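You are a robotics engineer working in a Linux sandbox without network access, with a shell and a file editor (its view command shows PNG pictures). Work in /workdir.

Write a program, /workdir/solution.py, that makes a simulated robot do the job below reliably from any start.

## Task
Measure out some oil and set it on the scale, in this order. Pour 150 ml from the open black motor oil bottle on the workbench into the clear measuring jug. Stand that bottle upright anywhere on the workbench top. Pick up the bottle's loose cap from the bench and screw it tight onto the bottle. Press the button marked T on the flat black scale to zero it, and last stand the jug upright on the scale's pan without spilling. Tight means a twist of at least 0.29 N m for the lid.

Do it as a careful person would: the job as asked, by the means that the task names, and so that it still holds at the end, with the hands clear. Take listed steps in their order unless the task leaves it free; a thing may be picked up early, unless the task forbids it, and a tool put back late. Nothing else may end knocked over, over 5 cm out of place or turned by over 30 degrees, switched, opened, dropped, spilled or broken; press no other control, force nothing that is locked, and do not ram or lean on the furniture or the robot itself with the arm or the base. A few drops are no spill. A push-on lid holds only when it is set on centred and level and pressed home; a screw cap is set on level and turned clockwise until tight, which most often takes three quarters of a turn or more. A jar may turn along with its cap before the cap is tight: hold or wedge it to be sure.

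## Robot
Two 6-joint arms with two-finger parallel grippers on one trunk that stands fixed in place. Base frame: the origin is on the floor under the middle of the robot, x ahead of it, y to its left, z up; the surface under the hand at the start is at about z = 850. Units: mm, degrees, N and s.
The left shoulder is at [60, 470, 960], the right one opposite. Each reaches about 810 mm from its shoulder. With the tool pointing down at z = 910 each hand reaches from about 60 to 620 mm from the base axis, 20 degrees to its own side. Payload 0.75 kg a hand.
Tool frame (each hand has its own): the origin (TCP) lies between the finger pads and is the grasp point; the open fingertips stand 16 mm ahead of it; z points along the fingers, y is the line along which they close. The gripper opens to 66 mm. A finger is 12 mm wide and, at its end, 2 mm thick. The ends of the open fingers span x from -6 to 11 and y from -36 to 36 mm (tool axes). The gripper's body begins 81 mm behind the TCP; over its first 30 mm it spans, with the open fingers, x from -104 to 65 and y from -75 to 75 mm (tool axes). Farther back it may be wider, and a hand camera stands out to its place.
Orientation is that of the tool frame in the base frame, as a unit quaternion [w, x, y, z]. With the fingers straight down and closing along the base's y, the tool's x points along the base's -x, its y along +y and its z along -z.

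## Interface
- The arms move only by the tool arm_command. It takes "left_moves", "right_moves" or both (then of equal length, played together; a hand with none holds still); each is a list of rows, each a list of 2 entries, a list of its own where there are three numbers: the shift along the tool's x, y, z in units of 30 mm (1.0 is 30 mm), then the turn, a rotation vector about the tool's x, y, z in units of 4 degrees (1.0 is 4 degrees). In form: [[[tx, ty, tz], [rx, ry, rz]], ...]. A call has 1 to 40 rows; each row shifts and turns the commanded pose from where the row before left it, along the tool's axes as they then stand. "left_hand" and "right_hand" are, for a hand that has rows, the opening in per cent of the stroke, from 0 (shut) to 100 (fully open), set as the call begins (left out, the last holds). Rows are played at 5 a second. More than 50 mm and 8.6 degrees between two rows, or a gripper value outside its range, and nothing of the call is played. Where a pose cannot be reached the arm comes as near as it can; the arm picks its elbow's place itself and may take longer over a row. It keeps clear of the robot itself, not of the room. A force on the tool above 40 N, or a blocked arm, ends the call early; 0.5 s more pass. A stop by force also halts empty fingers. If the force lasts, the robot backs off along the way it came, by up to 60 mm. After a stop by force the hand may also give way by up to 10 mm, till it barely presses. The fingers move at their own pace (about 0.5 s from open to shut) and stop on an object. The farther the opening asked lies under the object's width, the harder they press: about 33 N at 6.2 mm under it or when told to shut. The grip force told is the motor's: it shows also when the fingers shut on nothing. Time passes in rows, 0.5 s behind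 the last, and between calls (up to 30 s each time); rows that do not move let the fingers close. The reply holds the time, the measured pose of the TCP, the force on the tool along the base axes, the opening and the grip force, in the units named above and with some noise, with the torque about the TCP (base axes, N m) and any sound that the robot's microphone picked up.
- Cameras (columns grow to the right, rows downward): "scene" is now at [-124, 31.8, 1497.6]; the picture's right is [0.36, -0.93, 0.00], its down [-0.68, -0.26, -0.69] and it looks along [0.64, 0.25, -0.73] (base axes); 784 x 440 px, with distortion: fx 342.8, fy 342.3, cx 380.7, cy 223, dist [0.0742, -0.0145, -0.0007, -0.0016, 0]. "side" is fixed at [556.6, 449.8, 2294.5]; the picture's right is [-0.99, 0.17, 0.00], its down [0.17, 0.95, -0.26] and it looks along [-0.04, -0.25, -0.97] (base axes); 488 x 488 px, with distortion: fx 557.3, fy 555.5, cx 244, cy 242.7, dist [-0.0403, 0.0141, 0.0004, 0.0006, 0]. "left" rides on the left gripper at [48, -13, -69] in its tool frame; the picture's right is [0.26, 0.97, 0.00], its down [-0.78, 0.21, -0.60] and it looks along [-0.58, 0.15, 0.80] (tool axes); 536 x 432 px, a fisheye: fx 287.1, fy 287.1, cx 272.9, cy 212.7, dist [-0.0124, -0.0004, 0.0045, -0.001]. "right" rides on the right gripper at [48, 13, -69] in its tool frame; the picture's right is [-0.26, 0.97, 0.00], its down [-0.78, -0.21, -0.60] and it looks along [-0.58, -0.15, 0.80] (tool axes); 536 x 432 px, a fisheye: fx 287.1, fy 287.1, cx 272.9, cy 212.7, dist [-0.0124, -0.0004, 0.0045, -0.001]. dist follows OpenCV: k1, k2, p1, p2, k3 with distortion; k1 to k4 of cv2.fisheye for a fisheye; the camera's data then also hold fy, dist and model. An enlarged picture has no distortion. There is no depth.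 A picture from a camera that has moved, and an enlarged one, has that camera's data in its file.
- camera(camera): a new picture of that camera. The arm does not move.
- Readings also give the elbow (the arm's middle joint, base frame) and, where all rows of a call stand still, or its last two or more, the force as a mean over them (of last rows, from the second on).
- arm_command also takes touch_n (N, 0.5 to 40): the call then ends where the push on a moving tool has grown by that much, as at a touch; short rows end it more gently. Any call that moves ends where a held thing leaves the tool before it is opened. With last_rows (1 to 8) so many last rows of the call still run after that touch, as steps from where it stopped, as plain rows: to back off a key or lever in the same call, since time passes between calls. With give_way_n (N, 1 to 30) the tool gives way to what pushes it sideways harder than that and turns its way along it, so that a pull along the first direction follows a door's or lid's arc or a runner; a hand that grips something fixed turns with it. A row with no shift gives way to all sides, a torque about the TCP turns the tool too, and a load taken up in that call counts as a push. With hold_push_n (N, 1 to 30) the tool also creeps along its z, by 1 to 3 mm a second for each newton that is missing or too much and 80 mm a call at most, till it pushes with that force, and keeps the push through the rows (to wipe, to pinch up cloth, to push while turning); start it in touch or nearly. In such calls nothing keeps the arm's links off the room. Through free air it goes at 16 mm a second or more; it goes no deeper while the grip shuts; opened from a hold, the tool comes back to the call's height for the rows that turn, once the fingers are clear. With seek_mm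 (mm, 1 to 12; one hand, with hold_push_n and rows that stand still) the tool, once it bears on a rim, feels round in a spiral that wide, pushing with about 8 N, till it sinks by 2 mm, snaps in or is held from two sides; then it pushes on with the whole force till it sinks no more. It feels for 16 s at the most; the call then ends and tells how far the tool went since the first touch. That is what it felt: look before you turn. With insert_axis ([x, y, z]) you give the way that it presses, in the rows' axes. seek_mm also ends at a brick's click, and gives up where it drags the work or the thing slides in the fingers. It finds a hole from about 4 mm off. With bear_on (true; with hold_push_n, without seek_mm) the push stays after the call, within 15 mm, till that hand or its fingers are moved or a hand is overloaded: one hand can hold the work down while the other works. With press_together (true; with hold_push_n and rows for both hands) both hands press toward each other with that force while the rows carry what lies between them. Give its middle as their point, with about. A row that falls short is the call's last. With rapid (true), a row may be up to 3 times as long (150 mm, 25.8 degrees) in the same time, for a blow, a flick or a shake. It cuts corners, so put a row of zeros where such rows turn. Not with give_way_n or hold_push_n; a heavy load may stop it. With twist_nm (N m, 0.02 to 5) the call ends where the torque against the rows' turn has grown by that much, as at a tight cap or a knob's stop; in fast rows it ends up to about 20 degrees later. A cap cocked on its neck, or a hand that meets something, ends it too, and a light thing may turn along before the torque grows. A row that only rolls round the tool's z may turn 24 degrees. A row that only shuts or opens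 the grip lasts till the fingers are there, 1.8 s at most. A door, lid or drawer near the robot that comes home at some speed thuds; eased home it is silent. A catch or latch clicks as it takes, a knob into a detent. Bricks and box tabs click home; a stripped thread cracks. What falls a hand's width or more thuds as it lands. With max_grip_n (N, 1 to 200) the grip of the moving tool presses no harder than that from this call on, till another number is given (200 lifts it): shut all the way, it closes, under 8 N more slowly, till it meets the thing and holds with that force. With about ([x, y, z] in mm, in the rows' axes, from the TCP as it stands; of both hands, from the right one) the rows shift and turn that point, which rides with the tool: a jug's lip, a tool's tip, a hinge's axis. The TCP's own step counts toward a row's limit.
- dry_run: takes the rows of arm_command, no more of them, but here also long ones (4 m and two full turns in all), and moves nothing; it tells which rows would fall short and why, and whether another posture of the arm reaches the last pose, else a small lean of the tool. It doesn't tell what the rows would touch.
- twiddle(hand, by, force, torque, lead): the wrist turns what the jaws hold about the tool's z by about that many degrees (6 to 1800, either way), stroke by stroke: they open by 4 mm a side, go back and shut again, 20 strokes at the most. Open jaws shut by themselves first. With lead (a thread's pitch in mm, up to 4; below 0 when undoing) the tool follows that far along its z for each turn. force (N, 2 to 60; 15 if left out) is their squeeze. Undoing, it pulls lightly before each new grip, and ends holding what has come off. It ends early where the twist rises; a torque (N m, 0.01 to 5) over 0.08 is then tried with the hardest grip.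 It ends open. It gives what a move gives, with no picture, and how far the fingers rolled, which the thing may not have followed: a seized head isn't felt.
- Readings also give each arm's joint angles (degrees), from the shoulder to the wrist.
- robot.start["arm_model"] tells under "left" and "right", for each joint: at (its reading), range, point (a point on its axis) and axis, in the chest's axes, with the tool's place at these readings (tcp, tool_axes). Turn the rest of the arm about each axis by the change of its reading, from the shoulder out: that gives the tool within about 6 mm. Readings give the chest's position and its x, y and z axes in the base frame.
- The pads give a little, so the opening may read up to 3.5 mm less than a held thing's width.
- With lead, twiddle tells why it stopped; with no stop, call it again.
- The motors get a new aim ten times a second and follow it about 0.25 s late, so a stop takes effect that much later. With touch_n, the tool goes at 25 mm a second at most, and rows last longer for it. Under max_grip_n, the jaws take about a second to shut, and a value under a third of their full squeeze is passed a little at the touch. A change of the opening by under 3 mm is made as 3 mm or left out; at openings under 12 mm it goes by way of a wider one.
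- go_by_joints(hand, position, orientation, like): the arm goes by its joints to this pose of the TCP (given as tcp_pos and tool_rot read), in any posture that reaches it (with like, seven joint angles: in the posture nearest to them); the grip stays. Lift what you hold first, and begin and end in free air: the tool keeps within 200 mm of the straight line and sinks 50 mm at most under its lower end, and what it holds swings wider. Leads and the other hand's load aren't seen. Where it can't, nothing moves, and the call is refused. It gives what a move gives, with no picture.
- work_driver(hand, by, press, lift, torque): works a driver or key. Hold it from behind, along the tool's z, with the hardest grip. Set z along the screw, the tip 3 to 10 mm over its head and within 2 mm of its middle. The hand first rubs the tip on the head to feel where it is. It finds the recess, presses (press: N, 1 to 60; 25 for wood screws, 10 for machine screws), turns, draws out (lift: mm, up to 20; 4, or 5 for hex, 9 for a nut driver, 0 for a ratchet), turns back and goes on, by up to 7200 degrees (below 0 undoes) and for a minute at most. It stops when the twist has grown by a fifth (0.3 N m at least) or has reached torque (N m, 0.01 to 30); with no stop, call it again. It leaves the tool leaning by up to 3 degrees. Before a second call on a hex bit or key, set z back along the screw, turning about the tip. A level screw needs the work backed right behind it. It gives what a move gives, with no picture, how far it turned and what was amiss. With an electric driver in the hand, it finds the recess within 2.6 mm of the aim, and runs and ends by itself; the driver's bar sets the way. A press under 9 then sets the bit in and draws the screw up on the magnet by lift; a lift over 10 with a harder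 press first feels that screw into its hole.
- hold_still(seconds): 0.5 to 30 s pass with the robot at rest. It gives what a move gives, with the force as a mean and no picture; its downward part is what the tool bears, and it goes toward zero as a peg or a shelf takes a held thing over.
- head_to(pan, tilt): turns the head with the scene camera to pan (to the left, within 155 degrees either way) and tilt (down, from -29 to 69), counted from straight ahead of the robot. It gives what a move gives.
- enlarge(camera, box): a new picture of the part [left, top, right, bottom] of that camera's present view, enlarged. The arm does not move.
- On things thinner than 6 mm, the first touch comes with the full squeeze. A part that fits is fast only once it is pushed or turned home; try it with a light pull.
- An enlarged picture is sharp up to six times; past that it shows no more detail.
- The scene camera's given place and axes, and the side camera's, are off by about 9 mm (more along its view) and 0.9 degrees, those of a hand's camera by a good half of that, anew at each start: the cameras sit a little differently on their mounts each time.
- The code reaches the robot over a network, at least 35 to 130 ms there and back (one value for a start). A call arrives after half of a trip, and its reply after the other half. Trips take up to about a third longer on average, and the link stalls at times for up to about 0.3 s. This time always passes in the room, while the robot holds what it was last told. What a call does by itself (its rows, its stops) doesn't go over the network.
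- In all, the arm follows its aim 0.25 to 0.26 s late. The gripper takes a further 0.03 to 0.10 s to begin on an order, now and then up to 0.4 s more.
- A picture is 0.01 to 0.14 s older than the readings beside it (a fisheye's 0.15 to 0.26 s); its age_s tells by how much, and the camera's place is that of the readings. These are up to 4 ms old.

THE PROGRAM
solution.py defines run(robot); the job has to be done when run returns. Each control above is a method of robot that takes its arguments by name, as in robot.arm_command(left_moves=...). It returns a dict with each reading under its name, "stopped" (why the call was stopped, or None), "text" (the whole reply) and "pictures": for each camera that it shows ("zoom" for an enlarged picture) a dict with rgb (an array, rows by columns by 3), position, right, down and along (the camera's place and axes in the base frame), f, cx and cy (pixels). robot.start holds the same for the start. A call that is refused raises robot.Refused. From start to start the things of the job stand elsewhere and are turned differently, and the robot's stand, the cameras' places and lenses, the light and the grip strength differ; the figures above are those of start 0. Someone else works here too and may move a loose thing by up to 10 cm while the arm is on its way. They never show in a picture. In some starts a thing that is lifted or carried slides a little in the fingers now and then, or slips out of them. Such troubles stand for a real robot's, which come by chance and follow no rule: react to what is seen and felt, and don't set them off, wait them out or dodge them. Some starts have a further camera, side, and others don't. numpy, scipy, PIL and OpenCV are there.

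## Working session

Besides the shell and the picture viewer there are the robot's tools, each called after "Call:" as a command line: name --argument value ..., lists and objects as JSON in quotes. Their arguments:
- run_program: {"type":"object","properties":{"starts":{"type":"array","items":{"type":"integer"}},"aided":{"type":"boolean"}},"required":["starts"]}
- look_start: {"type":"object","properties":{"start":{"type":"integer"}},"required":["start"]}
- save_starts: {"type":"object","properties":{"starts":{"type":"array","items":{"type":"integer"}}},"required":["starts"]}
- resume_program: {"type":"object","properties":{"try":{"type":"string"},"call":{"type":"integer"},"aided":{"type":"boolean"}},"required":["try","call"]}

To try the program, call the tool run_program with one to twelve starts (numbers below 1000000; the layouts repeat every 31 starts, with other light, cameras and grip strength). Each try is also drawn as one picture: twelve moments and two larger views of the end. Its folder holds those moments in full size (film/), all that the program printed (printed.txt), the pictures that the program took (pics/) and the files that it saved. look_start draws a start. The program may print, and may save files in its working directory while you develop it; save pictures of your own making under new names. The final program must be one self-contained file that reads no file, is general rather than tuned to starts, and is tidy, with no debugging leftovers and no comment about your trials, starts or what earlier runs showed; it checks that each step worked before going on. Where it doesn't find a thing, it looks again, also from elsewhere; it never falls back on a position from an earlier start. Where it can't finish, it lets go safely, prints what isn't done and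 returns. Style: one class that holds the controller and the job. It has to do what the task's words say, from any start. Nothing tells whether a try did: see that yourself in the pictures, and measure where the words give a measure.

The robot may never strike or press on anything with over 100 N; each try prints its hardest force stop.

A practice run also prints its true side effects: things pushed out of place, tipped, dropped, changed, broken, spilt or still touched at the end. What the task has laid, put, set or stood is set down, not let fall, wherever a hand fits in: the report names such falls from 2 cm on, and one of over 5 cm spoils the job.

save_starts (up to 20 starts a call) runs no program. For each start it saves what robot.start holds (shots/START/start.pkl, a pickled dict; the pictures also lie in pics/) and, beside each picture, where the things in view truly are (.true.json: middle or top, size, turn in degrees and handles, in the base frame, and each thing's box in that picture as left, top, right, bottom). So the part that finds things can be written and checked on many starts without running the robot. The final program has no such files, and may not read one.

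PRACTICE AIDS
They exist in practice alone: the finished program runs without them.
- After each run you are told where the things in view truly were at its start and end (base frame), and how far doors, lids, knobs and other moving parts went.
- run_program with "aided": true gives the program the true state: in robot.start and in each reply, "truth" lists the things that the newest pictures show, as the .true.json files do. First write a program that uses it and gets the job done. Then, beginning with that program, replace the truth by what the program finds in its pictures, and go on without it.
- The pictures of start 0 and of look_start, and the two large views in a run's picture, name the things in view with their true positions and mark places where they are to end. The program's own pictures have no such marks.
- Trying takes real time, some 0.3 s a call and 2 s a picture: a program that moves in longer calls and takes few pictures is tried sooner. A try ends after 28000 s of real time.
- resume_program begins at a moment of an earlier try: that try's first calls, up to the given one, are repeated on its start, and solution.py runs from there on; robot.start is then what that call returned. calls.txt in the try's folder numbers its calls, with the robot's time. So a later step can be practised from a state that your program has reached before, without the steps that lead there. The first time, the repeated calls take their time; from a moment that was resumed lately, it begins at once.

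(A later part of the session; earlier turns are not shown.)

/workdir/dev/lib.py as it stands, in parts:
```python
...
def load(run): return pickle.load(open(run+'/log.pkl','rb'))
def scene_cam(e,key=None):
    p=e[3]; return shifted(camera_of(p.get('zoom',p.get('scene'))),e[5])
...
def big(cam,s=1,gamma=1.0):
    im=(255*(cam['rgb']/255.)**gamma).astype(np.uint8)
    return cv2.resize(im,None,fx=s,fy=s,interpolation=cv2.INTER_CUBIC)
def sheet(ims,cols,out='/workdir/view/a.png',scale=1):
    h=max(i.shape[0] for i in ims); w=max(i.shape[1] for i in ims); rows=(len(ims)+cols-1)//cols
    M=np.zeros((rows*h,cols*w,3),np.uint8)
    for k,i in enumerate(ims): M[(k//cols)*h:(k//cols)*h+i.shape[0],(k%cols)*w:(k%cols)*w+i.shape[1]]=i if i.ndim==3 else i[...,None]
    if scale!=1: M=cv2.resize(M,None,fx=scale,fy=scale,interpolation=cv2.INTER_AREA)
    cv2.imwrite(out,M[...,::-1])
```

View /workdir/view/a.png

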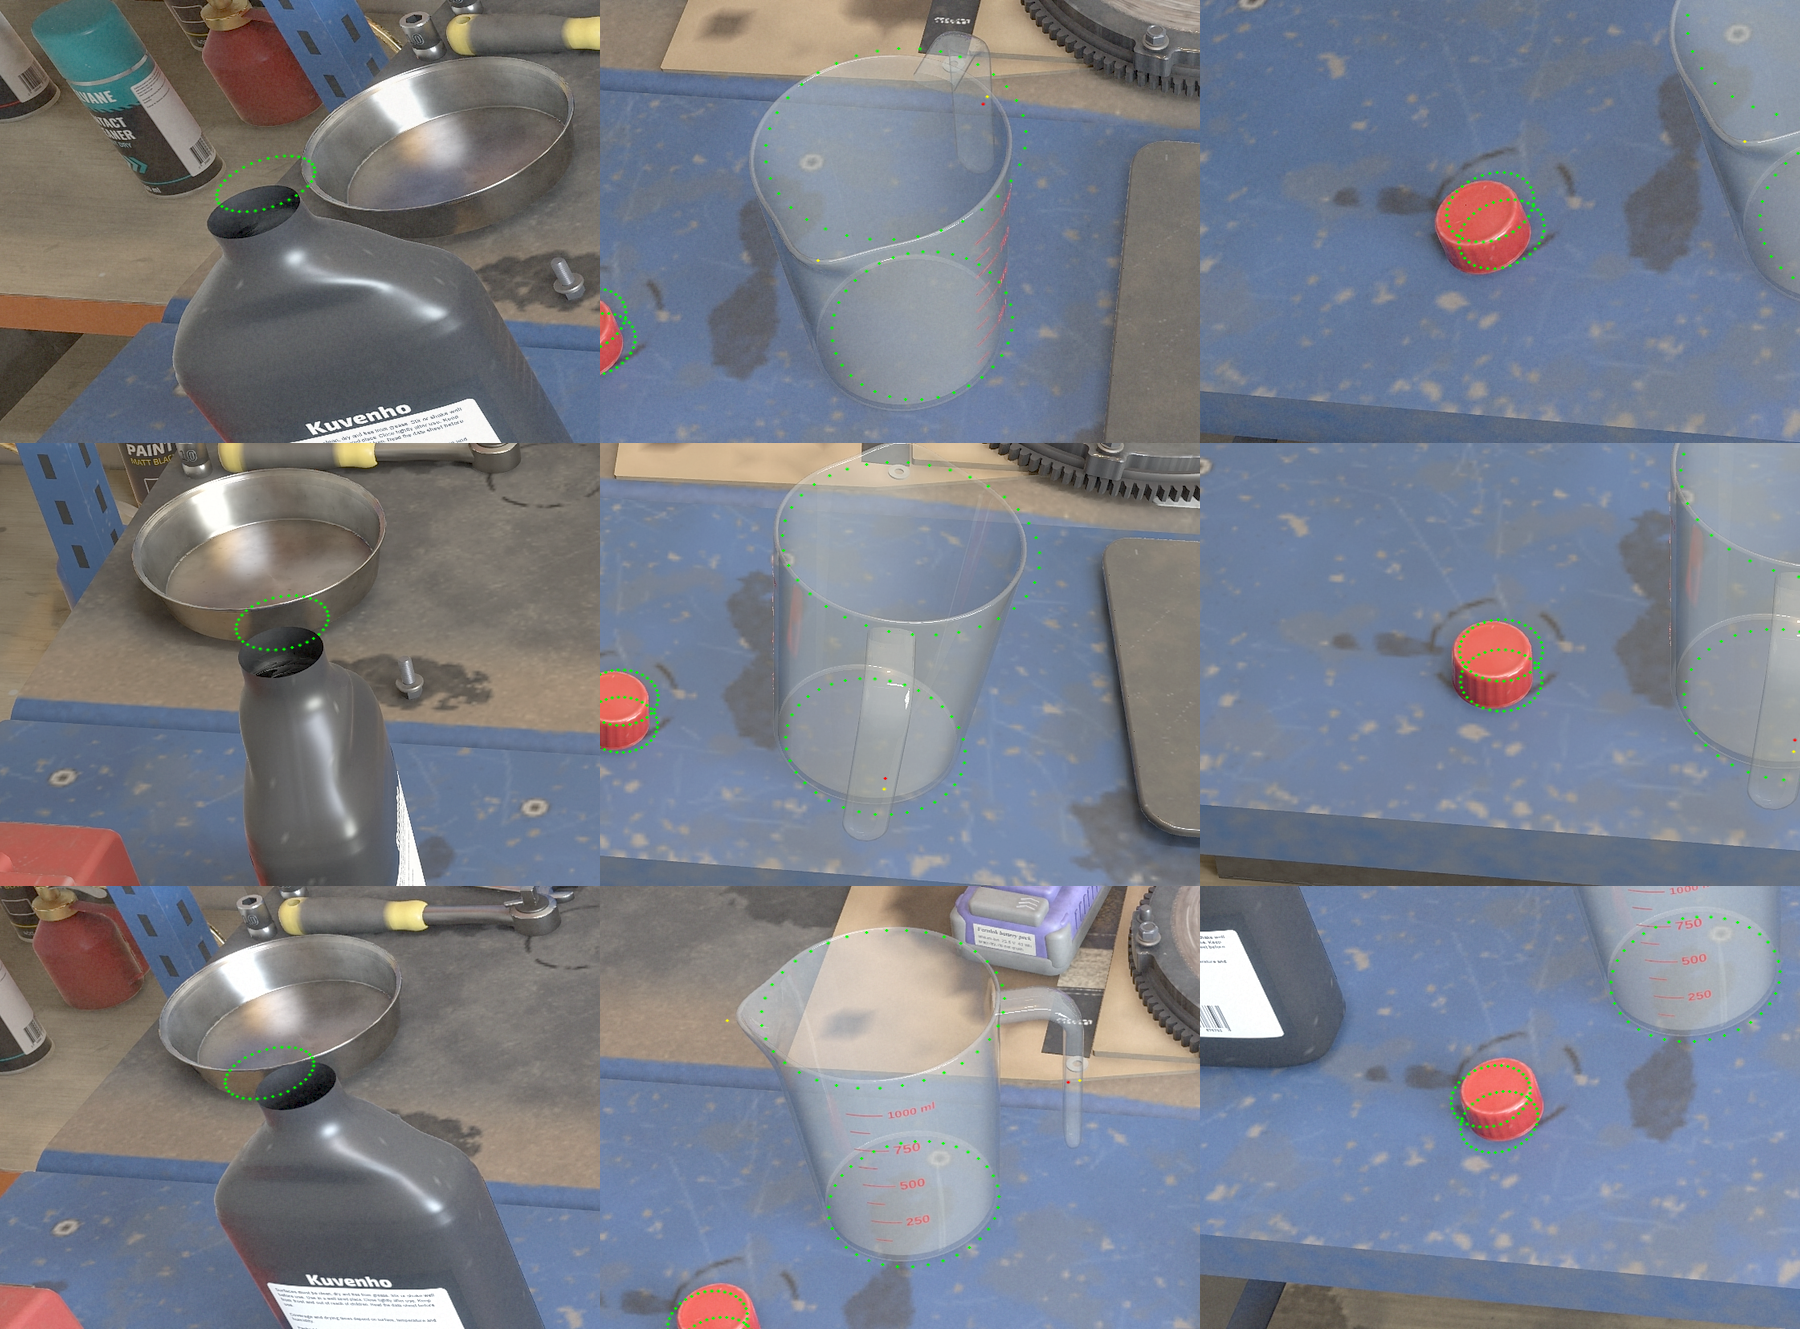

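```bash
cd /workdir && ls && ls src dev runs && cat src/10_head.py src/20_geom.py
```

```text
__pycache__
dev
pics
runs
shots
solution.py
src
start0
view
dev:
a1.py
a2.py
a3.py
a4.py
a5.py
a6.py
base.py
e1.py
e2.py
e3.py
e4.py
harness.py
lib.py
mk.sh
mont.py
reg.py
summ.py
t_kin.py

runs:
003_start1
004_start17
005_start0
006_start2
006_start31
006_start5
007_start17
008_start1
008_start19
008_start4

src:
10_head.py
20_geom.py
50_control.py
"""Pour 150 ml of oil into the jug, cap the bottle, zero the scale and stand the jug on it.

Units are mm, degrees, N and s, in the robot's base frame. The program first calibrates the head
camera, the hand cameras and the arms' joints against each other on the bench's paint. After that
it finds each thing by fitting its outline in enlarged pictures, and looks again before it grips.
"""
import cv2
import numpy as np
from scipy.ndimage import map_coordinates
from scipy.optimize import least_squares
from scipy.spatial.transform import Rotation

HANDS = ("left", "right")
JOINTS = [0, 1, 3, 4, 5, 6]
UP = np.array([0.0, 0.0, 1.0])
STILL = [[0.0, 0.0, 0.0], [0.0, 0.0, 0.0]]
BENCH_Z = 850.0


# ---------------------------------------------------------------- geometry

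def unit(v):
    v = np.asarray(v, float)
    return v / (np.linalg.norm(v, axis=-1, keepdims=True) + 1e-12)


def wrap(angle):
    return (angle + 180.0) % 360.0 - 180.0


def bearing(v):
    return float(np.degrees(np.arctan2(v[1], v[0])))


def level(heading):
    """The level unit vector with this heading."""
    a = np.radians(heading)
    return np.stack([np.cos(a), np.sin(a), np.zeros_like(a)], -1)


def at_height(point, z):
    return np.array([point[0], point[1], z], float)


def turn(vector):
    """The rotation matrix of a rotation vector in degrees."""
    return cv2.Rodrigues(np.radians(np.asarray(vector, float)))[0]


def turn_vector(matrix):
    return np.degrees(Rotation.from_matrix(matrix).as_rotvec())


def tool_axes(heading, lean=0.0, roll=0.0):
    """Tool axes: fingers down, leaned toward the heading (90 is level), then rolled."""
    return turn([0, 0, heading]) @ turn([0, 180 - lean, 0]) @ turn([0, 0, roll])


def blend(a, b, share):
    """The pose that lies this share of the way from pose a to pose b."""
    return a[0] + (b[0] - a[0]) * share, a[1] @ turn(turn_vector(a[1].T @ b[1]) * share)


def gap(a, b):
    """Distance and angle between two poses."""
    return np.linalg.norm(b[0] - a[0]), np.linalg.norm(turn_vector(a[1].T @ b[1]))


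# ---------------------------------------------------------------- cameras

def camera_of(picture):
    u, _, v = np.linalg.svd(np.array([picture[k] for k in ("right", "down", "along")], float).T)
    return {"p": np.array(picture["position"], float), "R": u @ v, "rgb": picture["rgb"],
            "f": np.array([picture["f"], picture.get("fy", picture["f"])], float),
            "c": np.array([picture["cx"], picture["cy"]], float),
            "fisheye": picture.get("model") == "fisheye", "dist": picture.get("dist")}


def shifted(cam, change):
    """The camera after a shift and a turn along the base axes."""
    return dict(cam, p=cam["p"] + change[:3], R=turn(change[3:6]) @ cam["R"])


def to_pixels(cam, d):
    k = cam["dist"]
    if cam["fisheye"]:
        r = np.hypot(d[..., 0], d[..., 1]) + 1e-12
        t = np.arctan2(r, d[..., 2])
        m = d[..., :2] * (t * np.polyval([k[3], k[2], k[1], k[0], 1], t * t) / r)[..., None]
    else:
        m = d[..., :2] / np.maximum(d[..., 2:], 1e-3)
        if k is not None:
            x, y = m[..., 0], m[..., 1]
            r2 = np.minimum(x * x + y * y, 3.5)
            g = np.polyval([k[4], k[1], k[0], 1], r2)
            m = np.stack([x * g + 2 * k[2] * x * y + k[3] * (r2 + 2 * x * x),
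                          y * g + k[2] * (r2 + 2 * y * y) + 2 * k[3] * x * y], -1)
    return m * cam["f"] + cam["c"]


def project(cam, points):
    return to_pixels(cam, (np.asarray(points, float) - cam["p"]) @ cam["R"])


def rays(cam, pixels):
    """The lines of sight of pixels, as unit vectors in the base frame."""
    pixels = np.asarray(pixels, float)
    m = (pixels - cam["c"]) / cam["f"]
    if cam["fisheye"]:
        k = cam["dist"]
        r = t = np.linalg.norm(m, axis=-1, keepdims=True) + 1e-12
        for _ in range(6):
            t = r / np.polyval([k[3], k[2], k[1], k[0], 1], t * t)
        d = np.concatenate([m * np.sin(t) / r, np.cos(t)], -1)
    else:
        d = np.concatenate([m, np.ones_like(m[..., :1])], -1)
        for _ in range(0 if cam["dist"] is None else 12):
            d[..., :2] += 0.85 * (pixels - to_pixels(cam, d)) / cam["f"]
    return unit(d) @ cam["R"].T


def meet_level(origin, directions, z):
    return origin + directions * ((z - origin[2]) / directions[..., 2])[..., None]


def on_level(cam, pixels, z):
    return meet_level(cam["p"], rays(cam, pixels), z)


def in_view(cam, pixels, margin=2):
    rows, columns = cam["rgb"].shape[:2]
    u, v = pixels[..., 0], pixels[..., 1]
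    return (u > margin) & (u < columns - 1 - margin) & (v > margin) & (v < rows - 1 - margin)


def blur(image, sigma):
    return cv2.GaussianBlur(np.asarray(image, np.float32), (0, 0), sigma)


def disc(size):
    return cv2.getStructuringElement(cv2.MORPH_ELLIPSE, (size, size))


def level_grid(x_range, y_range, z, step=1.0):
    """Points of a level plane, laid out as seen from above with x up and y to the left."""
    xs = np.arange(x_range[1], x_range[0], -step)
    ys = np.arange(y_range[1], y_range[0], -step)
    return np.stack([*np.meshgrid(xs, ys, indexing="ij"), np.full((len(xs), len(ys)), z)], -1)


def grid_points(grid, cells):
    """The points of a level grid at (column, row) cells."""
    cells = np.asarray(cells, float)
    return (grid[0, 0] + cells[..., :1] * (grid[0, 1] - grid[0, 0])
            + cells[..., 1:] * (grid[1, 0] - grid[0, 0]))


def drape(cams, grid):
    """What the cameras show at a grid of points, and where any of them shows something."""
    image = np.zeros(grid.shape, np.float32)
    seen = np.zeros(grid.shape[:2], bool)
    for cam in cams:
        uv = project(cam, grid).astype(np.float32)
        inside = in_view(cam, uv) & ((grid - cam["p"]) @ cam["R"][:, 2] > 0)
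        part = cv2.remap(cam["rgb"].astype(np.float32), uv[..., 0], uv[..., 1], cv2.INTER_LINEAR)
        both = inside & seen
        if both.sum() > 500:
            part *= image[both].mean(0) / part[both].mean(0)
        image[inside & ~seen] = part[inside & ~seen]
        seen |= inside
    return image, seen


# ---------------------------------------------------------------- arm kinematics

def arm_of(start, hand):
    """Link lengths, joint senses and ranges of one arm, from the robot's own model."""
    model = start["arm_model"][hand]
    points = np.array(model["point"], float) + start["chest position"]
    shoulder, elbow, wrist = points[1], points[3], points[5]
    sense = float(np.sign(model["axis"][0][2]))
    upper = elbow - shoulder
    ahead = level(sense * model["at"][0])
    return {"shoulder": shoulder, "upper": np.linalg.norm(upper),
            "fore": np.linalg.norm(wrist - elbow),
            "tool": np.linalg.norm(np.array(model["tcp"]) + start["chest position"] - wrist),
            "crank": np.degrees(np.arctan2(upper @ ahead, upper[2])) - model["at"][1],
            "sense": np.array([sense, 1, 1, sense, 1, sense]),
            "range": np.array(model["range"], float)[JOINTS]}


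def arm_chain(arm, joints):
    """Elbow, wrist, TCP and tool axes at these joint angles."""
    q = joints * arm["sense"]
    base = turn([0, 0, q[0]])
    elbow = arm["shoulder"] + (base @ turn([0, q[1] + arm["crank"], 0]))[:, 2] * arm["upper"]
    fore = base @ turn([0, q[1] + q[2] - 90, 0])
    wrist = elbow + fore[:, 0] * arm["fore"]
    axes = fore @ turn([q[3], 0, 0]) @ turn([0, q[4], 0]) @ turn([q[5], 0, 0]) @ turn([0, 90, 0])
    return elbow, wrist, wrist + axes[:, 2] * arm["tool"], axes


def arm_joints(arm, pose, like=None):
    """The joint angles for a pose, with the wrist posture nearest to like; None if too far."""
    reach = pose[0] - pose[1][:, 2] * arm["tool"] - arm["shoulder"]
    span, a, b = np.linalg.norm(reach), arm["upper"], arm["fore"]
    if not 60 < span < a + b - 1:
        return None
    rise = np.degrees(np.arctan2(reach[2], np.hypot(reach[0], reach[1])))
    upper = rise + np.degrees(np.arccos((a * a + span * span - b * b) / (2 * a * span)))
    fore = rise - np.degrees(np.arccos((b * b + span * span - a * a) / (2 * b * span)))
    shoulder = 90 - upper - arm["crank"]
    m = (turn([0, 0, bearing(reach)]) @ turn([0, -fore, 0])).T @ pose[1] @ turn([0, -90, 0])
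    twist, bend, roll = np.degrees([np.arctan2(m[1, 0], -m[2, 0]),
                                    np.arccos(np.clip(m[0, 0], -1, 1)),
                                    np.arctan2(m[0, 1], m[0, 2])])
    first = [bearing(reach), shoulder, 90 - fore - shoulder]
    options = [np.array(first + wrist) * arm["sense"]
               for wrist in ([twist, bend, roll], [wrap(twist + 180), -bend, wrap(roll + 180)])]
    return min(options, key=lambda q: abs(q[3] - (0 if like is None else like[3])))


def joint_room(arm, joints):
    """How many degrees the joint that is nearest to its end still has."""
    if joints is None:
        return -90.0
    return float(min((joints - arm["range"][:, 0]).min(), (arm["range"][:, 1] - joints).min()))


def joint_errors(arm, joints, errors):
    """True minus read joint angles: an offset each, and a sag under the links' weight."""
    elbow, wrist, tcp, _ = arm_chain(arm, joints)
    ahead = level(joints[0] * arm["sense"][0])
    hand, fore = (wrist + tcp) / 2, (elbow + wrist) / 2
    lever = [(hand + fore - 2 * arm["shoulder"]) @ ahead, (hand + fore - 2 * elbow) @ ahead,
             (hand - wrist) @ ahead]
    result = errors[:6].copy()
    result[[1, 2, 4]] += errors[6:9] * lever / 100
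    return result


def corrected(arm, joints, errors, pose):
    """Where a pose that rides on the tool truly is, given where it is read."""
    _, _, read_p, read_axes = arm_chain(arm, joints)
    _, _, true_p, true_axes = arm_chain(arm, joints + joint_errors(arm, joints, errors))
    change = true_axes @ read_axes.T
    return true_p + change @ (pose[0] - read_p), change @ pose[1]


def hand_camera(arm, joints, errors, cam):
    """A hand camera with the errors of the joints and of its mount taken out."""
    axes = arm_chain(arm, joints)[3]
    mounted = cam["p"] + axes @ errors[9:12], turn(axes @ errors[12:15]) @ cam["R"]
    p, rotation = corrected(arm, joints, errors, mounted)
    return dict(cam, p=p, R=rotation)


# ---------------------------------------------------------------- matching the bench's paint

def blueness(image):
    return np.log(image[..., 2] + 8.0) - np.log(image[..., 0] + 8.0)


def paint_pattern(image, seen):
    """The chips and scratches of the blue paint, evened out, and where the paint is."""
    blue = blueness(blur(image, 1.0))
    typical = np.percentile(blue[seen], 85) if seen.any() else 1.0
    paint = ((blue > max(0.3 * typical, 0.08)) & seen).astype(np.uint8)
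    paint = cv2.morphologyEx(paint, cv2.MORPH_OPEN, disc(5))
    paint = cv2.morphologyEx(paint, cv2.MORPH_CLOSE, disc(21)) & seen.astype(np.uint8)
    paint = cv2.erode(paint, disc(7)).astype(np.float32)
    red = np.log(image[..., 0] + 8.0) * paint
    detail = paint * (blur(red, 1.5) / (blur(paint, 1.5) + 1e-3)
                      - blur(red, 6) / (blur(paint, 6) + 1e-3))
    spread = np.sqrt(blur(detail ** 2, 15) / (blur(paint, 15) + 1e-3)) + 0.004
    return np.clip(detail / spread, -2, 3.5), paint


def peak_offset(before, at, after):
    return 0.5 * (before - after) / (before - 2 * at + after - 1e-9)


def match_patches(chart, pattern, paint, search, half=24):
    """Rows of (column, row) in the pattern and (column, row) of the same patch in the chart."""
    found = []
    padded = cv2.copyMakeBorder(chart, search, search, search, search, cv2.BORDER_CONSTANT)
    size = 2 * half + 1
    energy = np.sqrt(np.maximum(cv2.boxFilter(padded ** 2, -1, (size, size)), 0.5)) * size
    for r in range(half, chart.shape[0] - half, half):
        for c in range(half, chart.shape[1] - half, half):
            window = np.s_[r - half:r + half + 1, c - half:c + half + 1]
            if paint[window].mean() < 0.7:
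                continue
            area = padded[r - half:r + half + 1 + 2 * search, c - half:c + half + 1 + 2 * search]
            score = cv2.matchTemplate(area, pattern[window], cv2.TM_CCORR)
            score /= np.linalg.norm(pattern[window]) + 1e-6
            score /= energy[r:r + 2 * search + 1, c:c + 2 * search + 1]
            i, j = np.unravel_index(score.argmax(), score.shape)
            if score[i, j] > 0.35 and 0 < min(i, j) and max(i, j) < 2 * search:
                found.append([c, r, c + j - search + peak_offset(*score[i, j - 1:j + 2]),
                              r + i - search + peak_offset(*score[i - 1:i + 2, j])])
    return np.array(found).reshape(-1, 4)


def bench_misfit(cam, sights, targets):
    return (meet_level(cam["p"], sights @ cam["R"].T, BENCH_Z) - targets)[:, :2].ravel()


def register(cam, grid, chart):
    """Match a hand picture to the chart: sights in the camera's axes and their bench points."""
    change = np.zeros(6)
    for search, slack in ((60, 12.0), (12, 2.0), (5, 0.7)):
        moved = shifted(cam, change)
        pairs = match_patches(chart, *paint_pattern(*drape([moved], grid)), search)
        if len(pairs) < 10:
            return None
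        moves = pairs[:, 2:] - pairs[:, :2]
        apart = np.linalg.norm(pairs[:, None, :2] - pairs[None, :, :2], axis=-1)
        agree = np.linalg.norm(moves[:, None] - moves[None], axis=-1) < 3 + 0.1 * apart
        pairs = pairs[agree[(agree & (apart < 150)).sum(1).argmax()]]
        sights = unit(grid_points(grid, pairs[:, :2]) - moved["p"]) @ moved["R"]
        targets = grid_points(grid, pairs[:, 2:])
        for scale in (slack, slack / 3):
            fit = least_squares(lambda x: np.r_[bench_misfit(shifted(cam, x), sights, targets),
                                                x / [25, 25, 25, 8, 8, 8]],
                                change, loss="cauchy", f_scale=max(scale, 0.7), max_nfev=25)
            change = fit.x
    good = np.linalg.norm(fit.fun[:-6].reshape(-1, 2), axis=1) < 1.5
    if good.sum() < 15 or good.mean() < 0.6:
        return None
    keep = np.flatnonzero(good)
    keep = keep[np.linspace(0, len(keep) - 1, min(len(keep), 60)).astype(int)]
    return sights[keep], targets[keep]


def match_weights(cam, sights, targets):
    """Weights of one picture's matches, which share a little play in the arm's pose."""
    play = np.diag([0.6, 0.6, 0.6, 0.1, 0.1, 0.1])
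    base = bench_misfit(cam, sights, targets)
    shared = np.array([bench_misfit(shifted(cam, x), sights, targets) - base for x in play]).T
    values, vectors = np.linalg.eigh(shared @ shared.T + 0.5 ** 2 * np.eye(len(base)))
    return (vectors / np.sqrt(values)).T
```

```bash
cd /workdir && cat src/50_control.py && cat dev/harness.py dev/e4.py dev/lib.py dev/mk.sh
```

```text
class OilJob:
    """The robot's controller and the job."""

    def __init__(self, robot):
        self.robot = robot
        self.state = dict(robot.start)
        self.arms = {hand: arm_of(robot.start, hand) for hand in HANDS}
        self.errors = {hand: np.zeros(15) for hand in HANDS}
        self.head_error = np.zeros(6)
        self.matched = []
        self.overview = self.tiles = self.grid = self.chart = None

    # ------------------------------------------------------------ readings and moves

    def call(self, name, **arguments):
        reply = getattr(self.robot, name)(**arguments)
        self.state.update(reply)
        return reply

    def joints(self, hand):
        return np.array(self.state[hand + "_joint angles"], float)[JOINTS]

    def read_pose(self, hand):
        w, x, y, z = self.state[hand + "_tool_rot"]
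        return (np.array(self.state[hand + "_tcp_pos"], float),
                Rotation.from_quat([x, y, z, w]).as_matrix())

    def pose(self, hand):
        """Where the tool truly is."""
        return corrected(self.arms[hand], self.joints(hand), self.errors[hand],
                         self.read_pose(hand))

    def aim(self, hand, pose, like):
        """The read pose and joint angles at which the tool truly has this pose."""
        arm = self.arms[hand]
        joints = arm_joints(arm, pose, like)
        if joints is None:
            raise RuntimeError(f"a pose is out of the {hand} arm's reach")
        joints = joints - joint_errors(arm, joints, self.errors[hand])
        return arm_chain(arm, joints)[2:], joints

    def rows_through(self, hand, poses, speed, spin):
        """Rows that take the tool through true poses, at mm and degrees a second."""
        rows, like = [], self.joints(hand)
        here, read = self.pose(hand), self.read_pose(hand)
        for pose in poses:
            distance, angle = gap(here, pose)
            count = int(max(1, np.ceil(5 * distance / speed), np.ceil(5 * angle / spin)))
            for i in range(1, count + 1):
                goal, like = self.aim(hand, blend(here, pose, i / count), like)
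                rows.append([(read[1].T @ (goal[0] - read[0]) / 30).tolist(),
                             (turn_vector(read[1].T @ goal[1]) / 4).tolist()])
                read = goal
            here = pose
        return rows

    def play(self, hand, rows, **options):
        """Play rows; returns why they were stopped, or None."""
        for first in range(0, len(rows), 40):
            reply = self.call("arm_command", **{hand + "_moves": rows[first:first + 40]}, **options)
            if reply["stopped"]:
                return reply["stopped"]
        return None

    def move(self, hand, *poses, speed=120.0, spin=30.0, **options):
        return self.play(hand, self.rows_through(hand, poses, speed, spin), **options)

    def settle(self, hand, pose, within=1.0, tries=5):
        """Take up what the joints' friction has left of a move."""
        for _ in range(tries):
            distance, angle = gap(self.pose(hand), pose)
            if distance < within and angle < 0.5 * within:
                return
            if self.move(hand, pose, speed=60.0):
                return

    def go(self, hand, *poses, within=2.5, **pace):
        """Move through free air and come to rest at the last pose."""
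        stopped = self.move(hand, *poses, **pace)
        if stopped:
            raise RuntimeError(f"the {hand} arm was stopped on its way: {stopped}")
        self.settle(hand, poses[-1], within)

    def swing(self, hand, pose):
        """Go to a pose by the joints, high over the bench, into the unflipped wrist posture."""
        (position, axes), joints = self.aim(hand, pose, None)
        x, y, z, w = Rotation.from_matrix(axes).as_quat().tolist()
        reply = self.call("go_by_joints", hand=hand, position=position.tolist(),
                          orientation=[w, x, y, z], like=np.insert(joints, 2, 0.0).tolist())
        if reply["stopped"]:
            raise RuntimeError(f"the {hand} arm was stopped on its way: {reply['stopped']}")

    def grip(self, hand, opening, rows=4, **options):
        """Set the opening in mm; returns the opening that the fingers got to."""
        self.play(hand, [STILL] * rows, **{hand + "_hand": min(100.0, opening / 0.66)}, **options)
        return self.state[hand + "_opening"]

    def polar_pose(self, hand, outward, radius, z, heading=0.0, lean=0.0, roll=0.0):
        """A pose given from the shoulder; angles count toward the arm's own side."""
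        shoulder = self.arms[hand]["shoulder"]
        side = np.sign(shoulder[1])
        return (at_height(shoulder + level(side * outward) * radius, z),
                tool_axes(side * (outward + heading), lean, side * roll))

    def park(self, hand):
        self.swing(hand, self.polar_pose(hand, 35, 260, BENCH_Z + 350))

    # ------------------------------------------------------------ pictures

    def look(self):
        """A new overview from the head camera."""
        self.overview = camera_of(self.call("camera", camera="scene")["pictures"]["scene"])
        return shifted(self.overview, self.head_error)

    def enlarge_raw(self, pixel, half):
        rows, columns = self.overview["rgb"].shape[:2]
        wide = half * columns / rows
        u, v = np.clip(pixel[0], wide, columns - wide), np.clip(pixel[1], half, rows - half)
        box = [int(round(x)) for x in (u - wide, v - half, u + wide, v + half)]
        return camera_of(self.call("enlarge", camera="scene", box=box)["pictures"]["zoom"])

    def enlarge(self, points, margin=10):
        """An enlarged picture from the head camera that holds these points."""
        uv = project(shifted(self.overview, self.head_error), np.reshape(points, (-1, 3)))
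        low, high = uv.min(0), uv.max(0)
        rows, columns = self.overview["rgb"].shape[:2]
        half = max((high - low) * [rows / columns, 1]) / 2 + margin
        half = np.clip(half, rows / 12, rows / 2)
        return shifted(self.enlarge_raw((low + high) / 2, half), self.head_error)

    def hand_picture(self, hand):
        self.call("hold_still", seconds=0.5)
        return camera_of(self.call("camera", camera=hand)["pictures"][hand])

    def hand_view(self, hand, raw):
        return hand_camera(self.arms[hand], self.joints(hand), self.errors[hand], raw)

    # ------------------------------------------------------------ calibration

    def chart_bench(self):
        """Photograph the blue strip of the bench and keep the pattern of its paint."""
        coarse = level_grid((150, 800), (-700, 800), BENCH_Z, 5.0)
        image, seen = drape([self.look()], coarse)
        blue = blueness(blur(image, 1.0))
        paint = (blue > 0.4 * np.percentile(blue[seen], 90)) & seen
        paint = cv2.morphologyEx(paint.astype(np.uint8), cv2.MORPH_OPEN, disc(13))
        if paint.sum() < 2000:
            raise RuntimeError("the workbench is not in view")
        middle = np.median(coarse[paint > 0][:, 0])
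        self.tiles = [self.enlarge_raw(project(self.overview, [middle, y, BENCH_Z]), 66)
                      for y in (330, 100, -130, -360, -590, 560)]
        self.grid = level_grid((middle - 220, middle + 220), (-720, 720), BENCH_Z)
        self.draw_chart()

    def draw_chart(self):
        tiles = [shifted(tile, self.head_error) for tile in self.tiles]
        self.chart = paint_pattern(*drape(tiles, self.grid))[0]
        self.chart_error = self.head_error.copy()

    def match_picture(self, hand, raw):
        """Match a hand picture to the bench's chart and keep the matches for the calibration."""
        cam = self.hand_view(hand, raw)
        near = np.abs(self.grid[0, :, 1] - cam["p"][1]) < 520
        found = register(cam, self.grid[:, near], np.ascontiguousarray(self.chart[:, near]))
        if found is None:
            return False
        sights, targets = found
        head = shifted(self.overview, self.chart_error)
        self.matched.append({"hand": hand, "joints": self.joints(hand), "cam": raw,
                             "sights": sights, "head": unit(targets - head["p"]) @ head["R"],
                             "weights": match_weights(cam, sights, targets)})
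        return True

    def match_misfit(self, match, head_error, errors):
        head = shifted(self.overview, head_error)
        cam = hand_camera(self.arms[match["hand"]], match["joints"], errors, match["cam"])
        targets = meet_level(head["p"], match["head"] @ head["R"].T, BENCH_Z)
        return match["weights"] @ bench_misfit(cam, match["sights"], targets)

    def solve_calibration(self):
        """Fit the head camera's, the joints' and the mounts' errors to all matches."""
        arm_spread = [0.8, 0.8, 0.8, 2.5, 2.0, 2.5, 0.05, 0.05, 0.15, 5, 5, 5, 0.5, 0.5, 0.5]
        spread = np.r_[9, 9, 9, 0.7, 0.7, 0.7, arm_spread, arm_spread]
        place = {"left": np.s_[6:21], "right": np.s_[21:36]}

        def parts(x):
            return [self.match_misfit(m, x[:6], x[place[m["hand"]]]) for m in self.matched]

        x = np.r_[self.head_error, self.errors["left"], self.errors["right"]]
        while self.matched:
            x = least_squares(lambda x: np.concatenate(parts(x) + [x / spread]), x,
                              x_scale=spread, max_nfev=12).x
            badness = [np.sqrt(np.mean(part ** 2)) for part in parts(x)]
            if max(badness) < 1.6:
                break
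            del self.matched[int(np.argmax(badness))]
        self.head_error = x[:6]
        self.errors = {hand: x[place[hand]] for hand in HANDS}

    def calibrate(self):
        """Let both hand cameras see the bench from several postures, high above the things."""
        self.call("head_to", pan=6.0, tilt=47.0)
        for hand in HANDS:
            self.park(hand)
        self.chart_bench()
        postures = [(-35, 350, 0, 0, 0), (-35, 370, 0, 0, 85), (-30, 400, 0, 0, -85),
                    (-50, 470, -10, 25, 0), (-25, 330, -55, 35, 0), (-35, 520, 0, 80, 150),
                    (-5, 400, 0, 10, 140), (-45, 430, 35, 35, -120), (-15, 450, -35, 70, -140)]
        for hand in HANDS:
            for outward, radius, heading, lean, roll in postures:
                z = BENCH_Z + 290 + 0.7 * lean
                self.swing(hand, self.polar_pose(hand, outward, radius, z, heading, lean, roll))
                self.match_picture(hand, self.hand_picture(hand))
            self.park(hand)
        self.solve_calibration()
        for hand in HANDS:
            if sum(match["hand"] == hand for match in self.matched) < 4:
                raise RuntimeError(f"the {hand} hand camera could not be matched to the bench")
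        self.draw_chart()


import sys, pickle, time, traceback
np.set_printoptions(suppress=True, precision=1, linewidth=200)
class Dev(OilJob):
    def __init__(s, robot, saved=None):
        s.log=[]; s.truth={}; s.n=0; s.tag=''
        if saved is None: OilJob.__init__(s, robot)
        else:
            s.__dict__.update(saved); s.robot=robot; s.state.update(robot.start); s.log=[]; s.n=0
        s.see(robot.start)
    def see(s,r):
        for t in r.get('truth',[]) or []: s.truth[t['name']]=t
    def call(s, name, **kw):
        r=OilJob.call(s,name,**kw); s.n+=1; s.see(r)
        if r.get('pictures'): s.log.append((s.n,s.tag,{k:v for k,v in s.state.items() if k not in('pictures','truth','arm_model')},r['pictures'],dict(s.truth),s.head_error.copy(),dict(s.errors)))
        known=('time_s','left_','right_','chest','head pan','taken')
        ex=[l for l in r['text'].split('\n') if not l.startswith(known) and 'joints allow' not in l and 'of its own' not in l]
        hs=[h for h in HANDS if h+'_moves' in kw or kw.get('hand')==h]
        for h in hs:
            p,R=s.pose(h); o={k:v for k,v in kw.items() if k not in('left_moves','right_moves','position','orientation','like','hand')}
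            print(f"#{s.n} t={s.state['time_s']} {name} {h[0]} n={len(kw.get(h+'_moves',[]))} {o or ''} p={p} q={s.joints(h)} F={s.state[h+'_contact_force']} M={s.state[h+'_moment']} o={s.state[h+'_opening']} g={s.state[h+'_grasp_force']}")
        if ex or r.get('stopped'): print(f'#{s.n}   TEXT',ex,r.get('stopped'))
        return r
    def snapshot(s,name):
        pickle.dump({k:v for k,v in s.__dict__.items() if k not in('robot','log')},open(name+'.pkl','wb')); print('SNAP',name,'at call',s.n)
    def true(s,name,key='centre'): return np.array(s.truth[name][key],float)
    def tell(s,*names):
        s.look()
        for n in names: print('TRUTH',{k:v for k,v in s.truth[n].items() if k not in('size',)})
def harness(robot, body, saved=None):
    out=sys.stdout; sys.stdout=open('out.txt','w')
    d=Dev(robot, saved and pickle.load(open(saved,'rb')))
    try: body(d)
    except Exception: traceback.print_exc(file=sys.stdout); print('EXCEPTION',file=out)
    finally:
        pickle.dump(d.log,open('log.pkl','wb')); sys.stdout.flush(); sys.stdout=out
def body(d):
    import os
    print(os.getcwd(), os.path.exists('/workdir/dev/e4.py'))
    t0=time.process_time()
    d.calibrate()
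    np.set_printoptions(precision=2)
    print('cpu',time.process_time()-t0,'head',d.head_error,'\n',d.errors)
    print([(m['hand'][0],len(m['sights']),round(float(np.sqrt(np.mean(d.match_misfit(m,d.head_error,d.errors[m['hand']])**2))),2)) for m in d.matched])
    d.snapshot('cal')
    d.look()
    B=d.true('motor oil bottle'); J=d.true('measuring jug'); C=d.true('lid'); T=d.true('parts scale tare button')
    d.tag='bottle'; d.enlarge([B+[x,y,z] for x in(-60,60) for y in(-60,60) for z in(-112,112)],2)
    d.tag='mouth'; d.enlarge([B+[0,0,90]],2)
    d.tag='jug'; d.enlarge([J+[x,y,z] for x in(-70,70) for y in(-70,70) for z in(-72,72)],2)
    d.tag='cap'; d.enlarge([C],2)
    d.tag='button'; d.enlarge([T+[80,50,0]],45)
def run(robot): harness(robot, body)
import pickle, glob, sys, time
exec(''.join(open(f).read() for f in sorted(glob.glob('/workdir/src/[1-4]*.py'))))
np.set_printoptions(suppress=True,precision=2,linewidth=200)
def load(run): return pickle.load(open(run+'/log.pkl','rb'))
def scene_cam(e,key=None):
    p=e[3]; return shifted(camera_of(p.get('zoom',p.get('scene'))),e[5])
def ring(c,r,z,n=72): return at_height(c,z)+level(np.arange(n)*360/n)*r
def draw(im,cam,P,col=(0,255,0),s=1,dots=True):
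    uv=(project(cam,np.reshape(P,(-1,3)))+0.5)*s-0.5
    for u,v in uv:
        if abs(u)<1e4 and abs(v)<1e4: cv2.circle(im,(int(u*16),int(v*16)),14,col,-1,cv2.LINE_AA,4)
def big(cam,s=1,gamma=1.0):
    im=(255*(cam['rgb']/255.)**gamma).astype(np.uint8)
    return cv2.resize(im,None,fx=s,fy=s,interpolation=cv2.INTER_CUBIC)
def sheet(ims,cols,out='/workdir/view/a.png',scale=1):
    h=max(i.shape[0] for i in ims); w=max(i.shape[1] for i in ims); rows=(len(ims)+cols-1)//cols
    M=np.zeros((rows*h,cols*w,3),np.uint8)
    for k,i in enumerate(ims): M[(k//cols)*h:(k//cols)*h+i.shape[0],(k%cols)*w:(k%cols)*w+i.shape[1]]=i if i.ndim==3 else i[...,None]
    if scale!=1: M=cv2.resize(M,None,fx=scale,fy=scale,interpolation=cv2.INTER_AREA)
    cv2.imwrite(out,M[...,::-1])
#!/bin/bash
cd /workdir; cat "$@" > solution.py; python3 -m py_compile solution.py && echo built
```

View /workdir/start0/pics/000_scene.png

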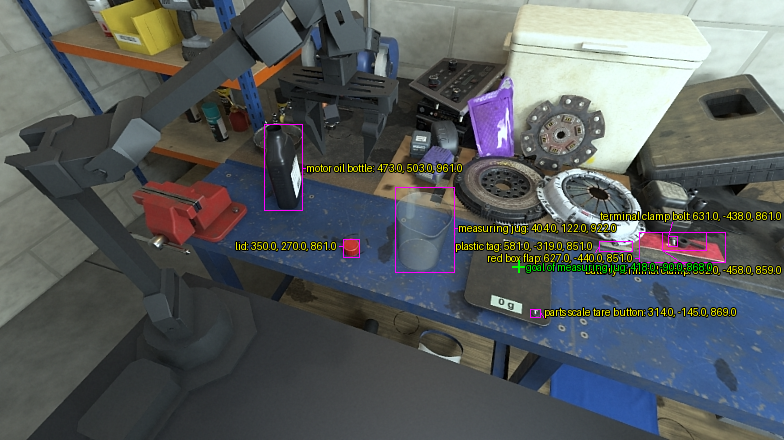

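```bash
cd /workdir && cat > dev/v1.py <<'E'
exec(open('/workdir/dev/lib.py').read())
ims=[]
for r in ['runs/008_start1','runs/008_start19','runs/008_start4']:
    L=load(r)
    for e in L:
        if e[1] in('bottle','jug'):
            ims.append(big(scene_cam(e),1,0.7))
    print(r,{k:v for k,v in L[-1][4]['motor oil bottle'].items()}, L[-1][4]['measuring jug'])
sheet(ims,2)
E
python3 dev/v1.py
```

```text
runs/008_start1 {'name': 'motor oil bottle', 'centre': [354.0, 557.0, 961.0], 'size': [117.0, 58.0, 223.0], 'yaw': 116.0, 'tilt': 0, 'foot_top_z': [850.0, 1073.0]} {'name': 'measuring jug', 'centre': [341.0, 149.0, 922.0], 'size': [173.0, 120.0, 145.0], 'yaw': -15.0, 'tilt': 0, 'foot_top_z': [850.0, 995.0], 'handles': [[419.0, 128.0, 930.0]]}
runs/008_start19 {'name': 'motor oil bottle', 'centre': [445.0, 293.0, 961.0], 'size': [117.0, 58.0, 223.0], 'yaw': -165.0, 'tilt': 0, 'foot_top_z': [850.0, 1073.0]} {'name': 'measuring jug', 'centre': [440.0, -67.0, 922.0], 'size': [173.0, 120.0, 145.0], 'yaw': 177.0, 'tilt': 0, 'foot_top_z': [850.0, 995.0], 'handles': [[360.0, -63.0, 930.0]]}
runs/008_start4 {'name': 'motor oil bottle', 'centre': [389.0, 433.0, 961.0], 'size': [117.0, 58.0, 223.0], 'yaw': 93.0, 'tilt': 0, 'foot_top_z': [850.0, 1073.0]} {'name': 'measuring jug', 'centre': [463.0, 177.0, 922.0], 'size': [173.0, 120.0, 145.0], 'yaw': -76.0, 'tilt': 0, 'foot_top_z': [850.0, 995.0], 'handles': [[482.0, 99.0, 930.0]]}
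```

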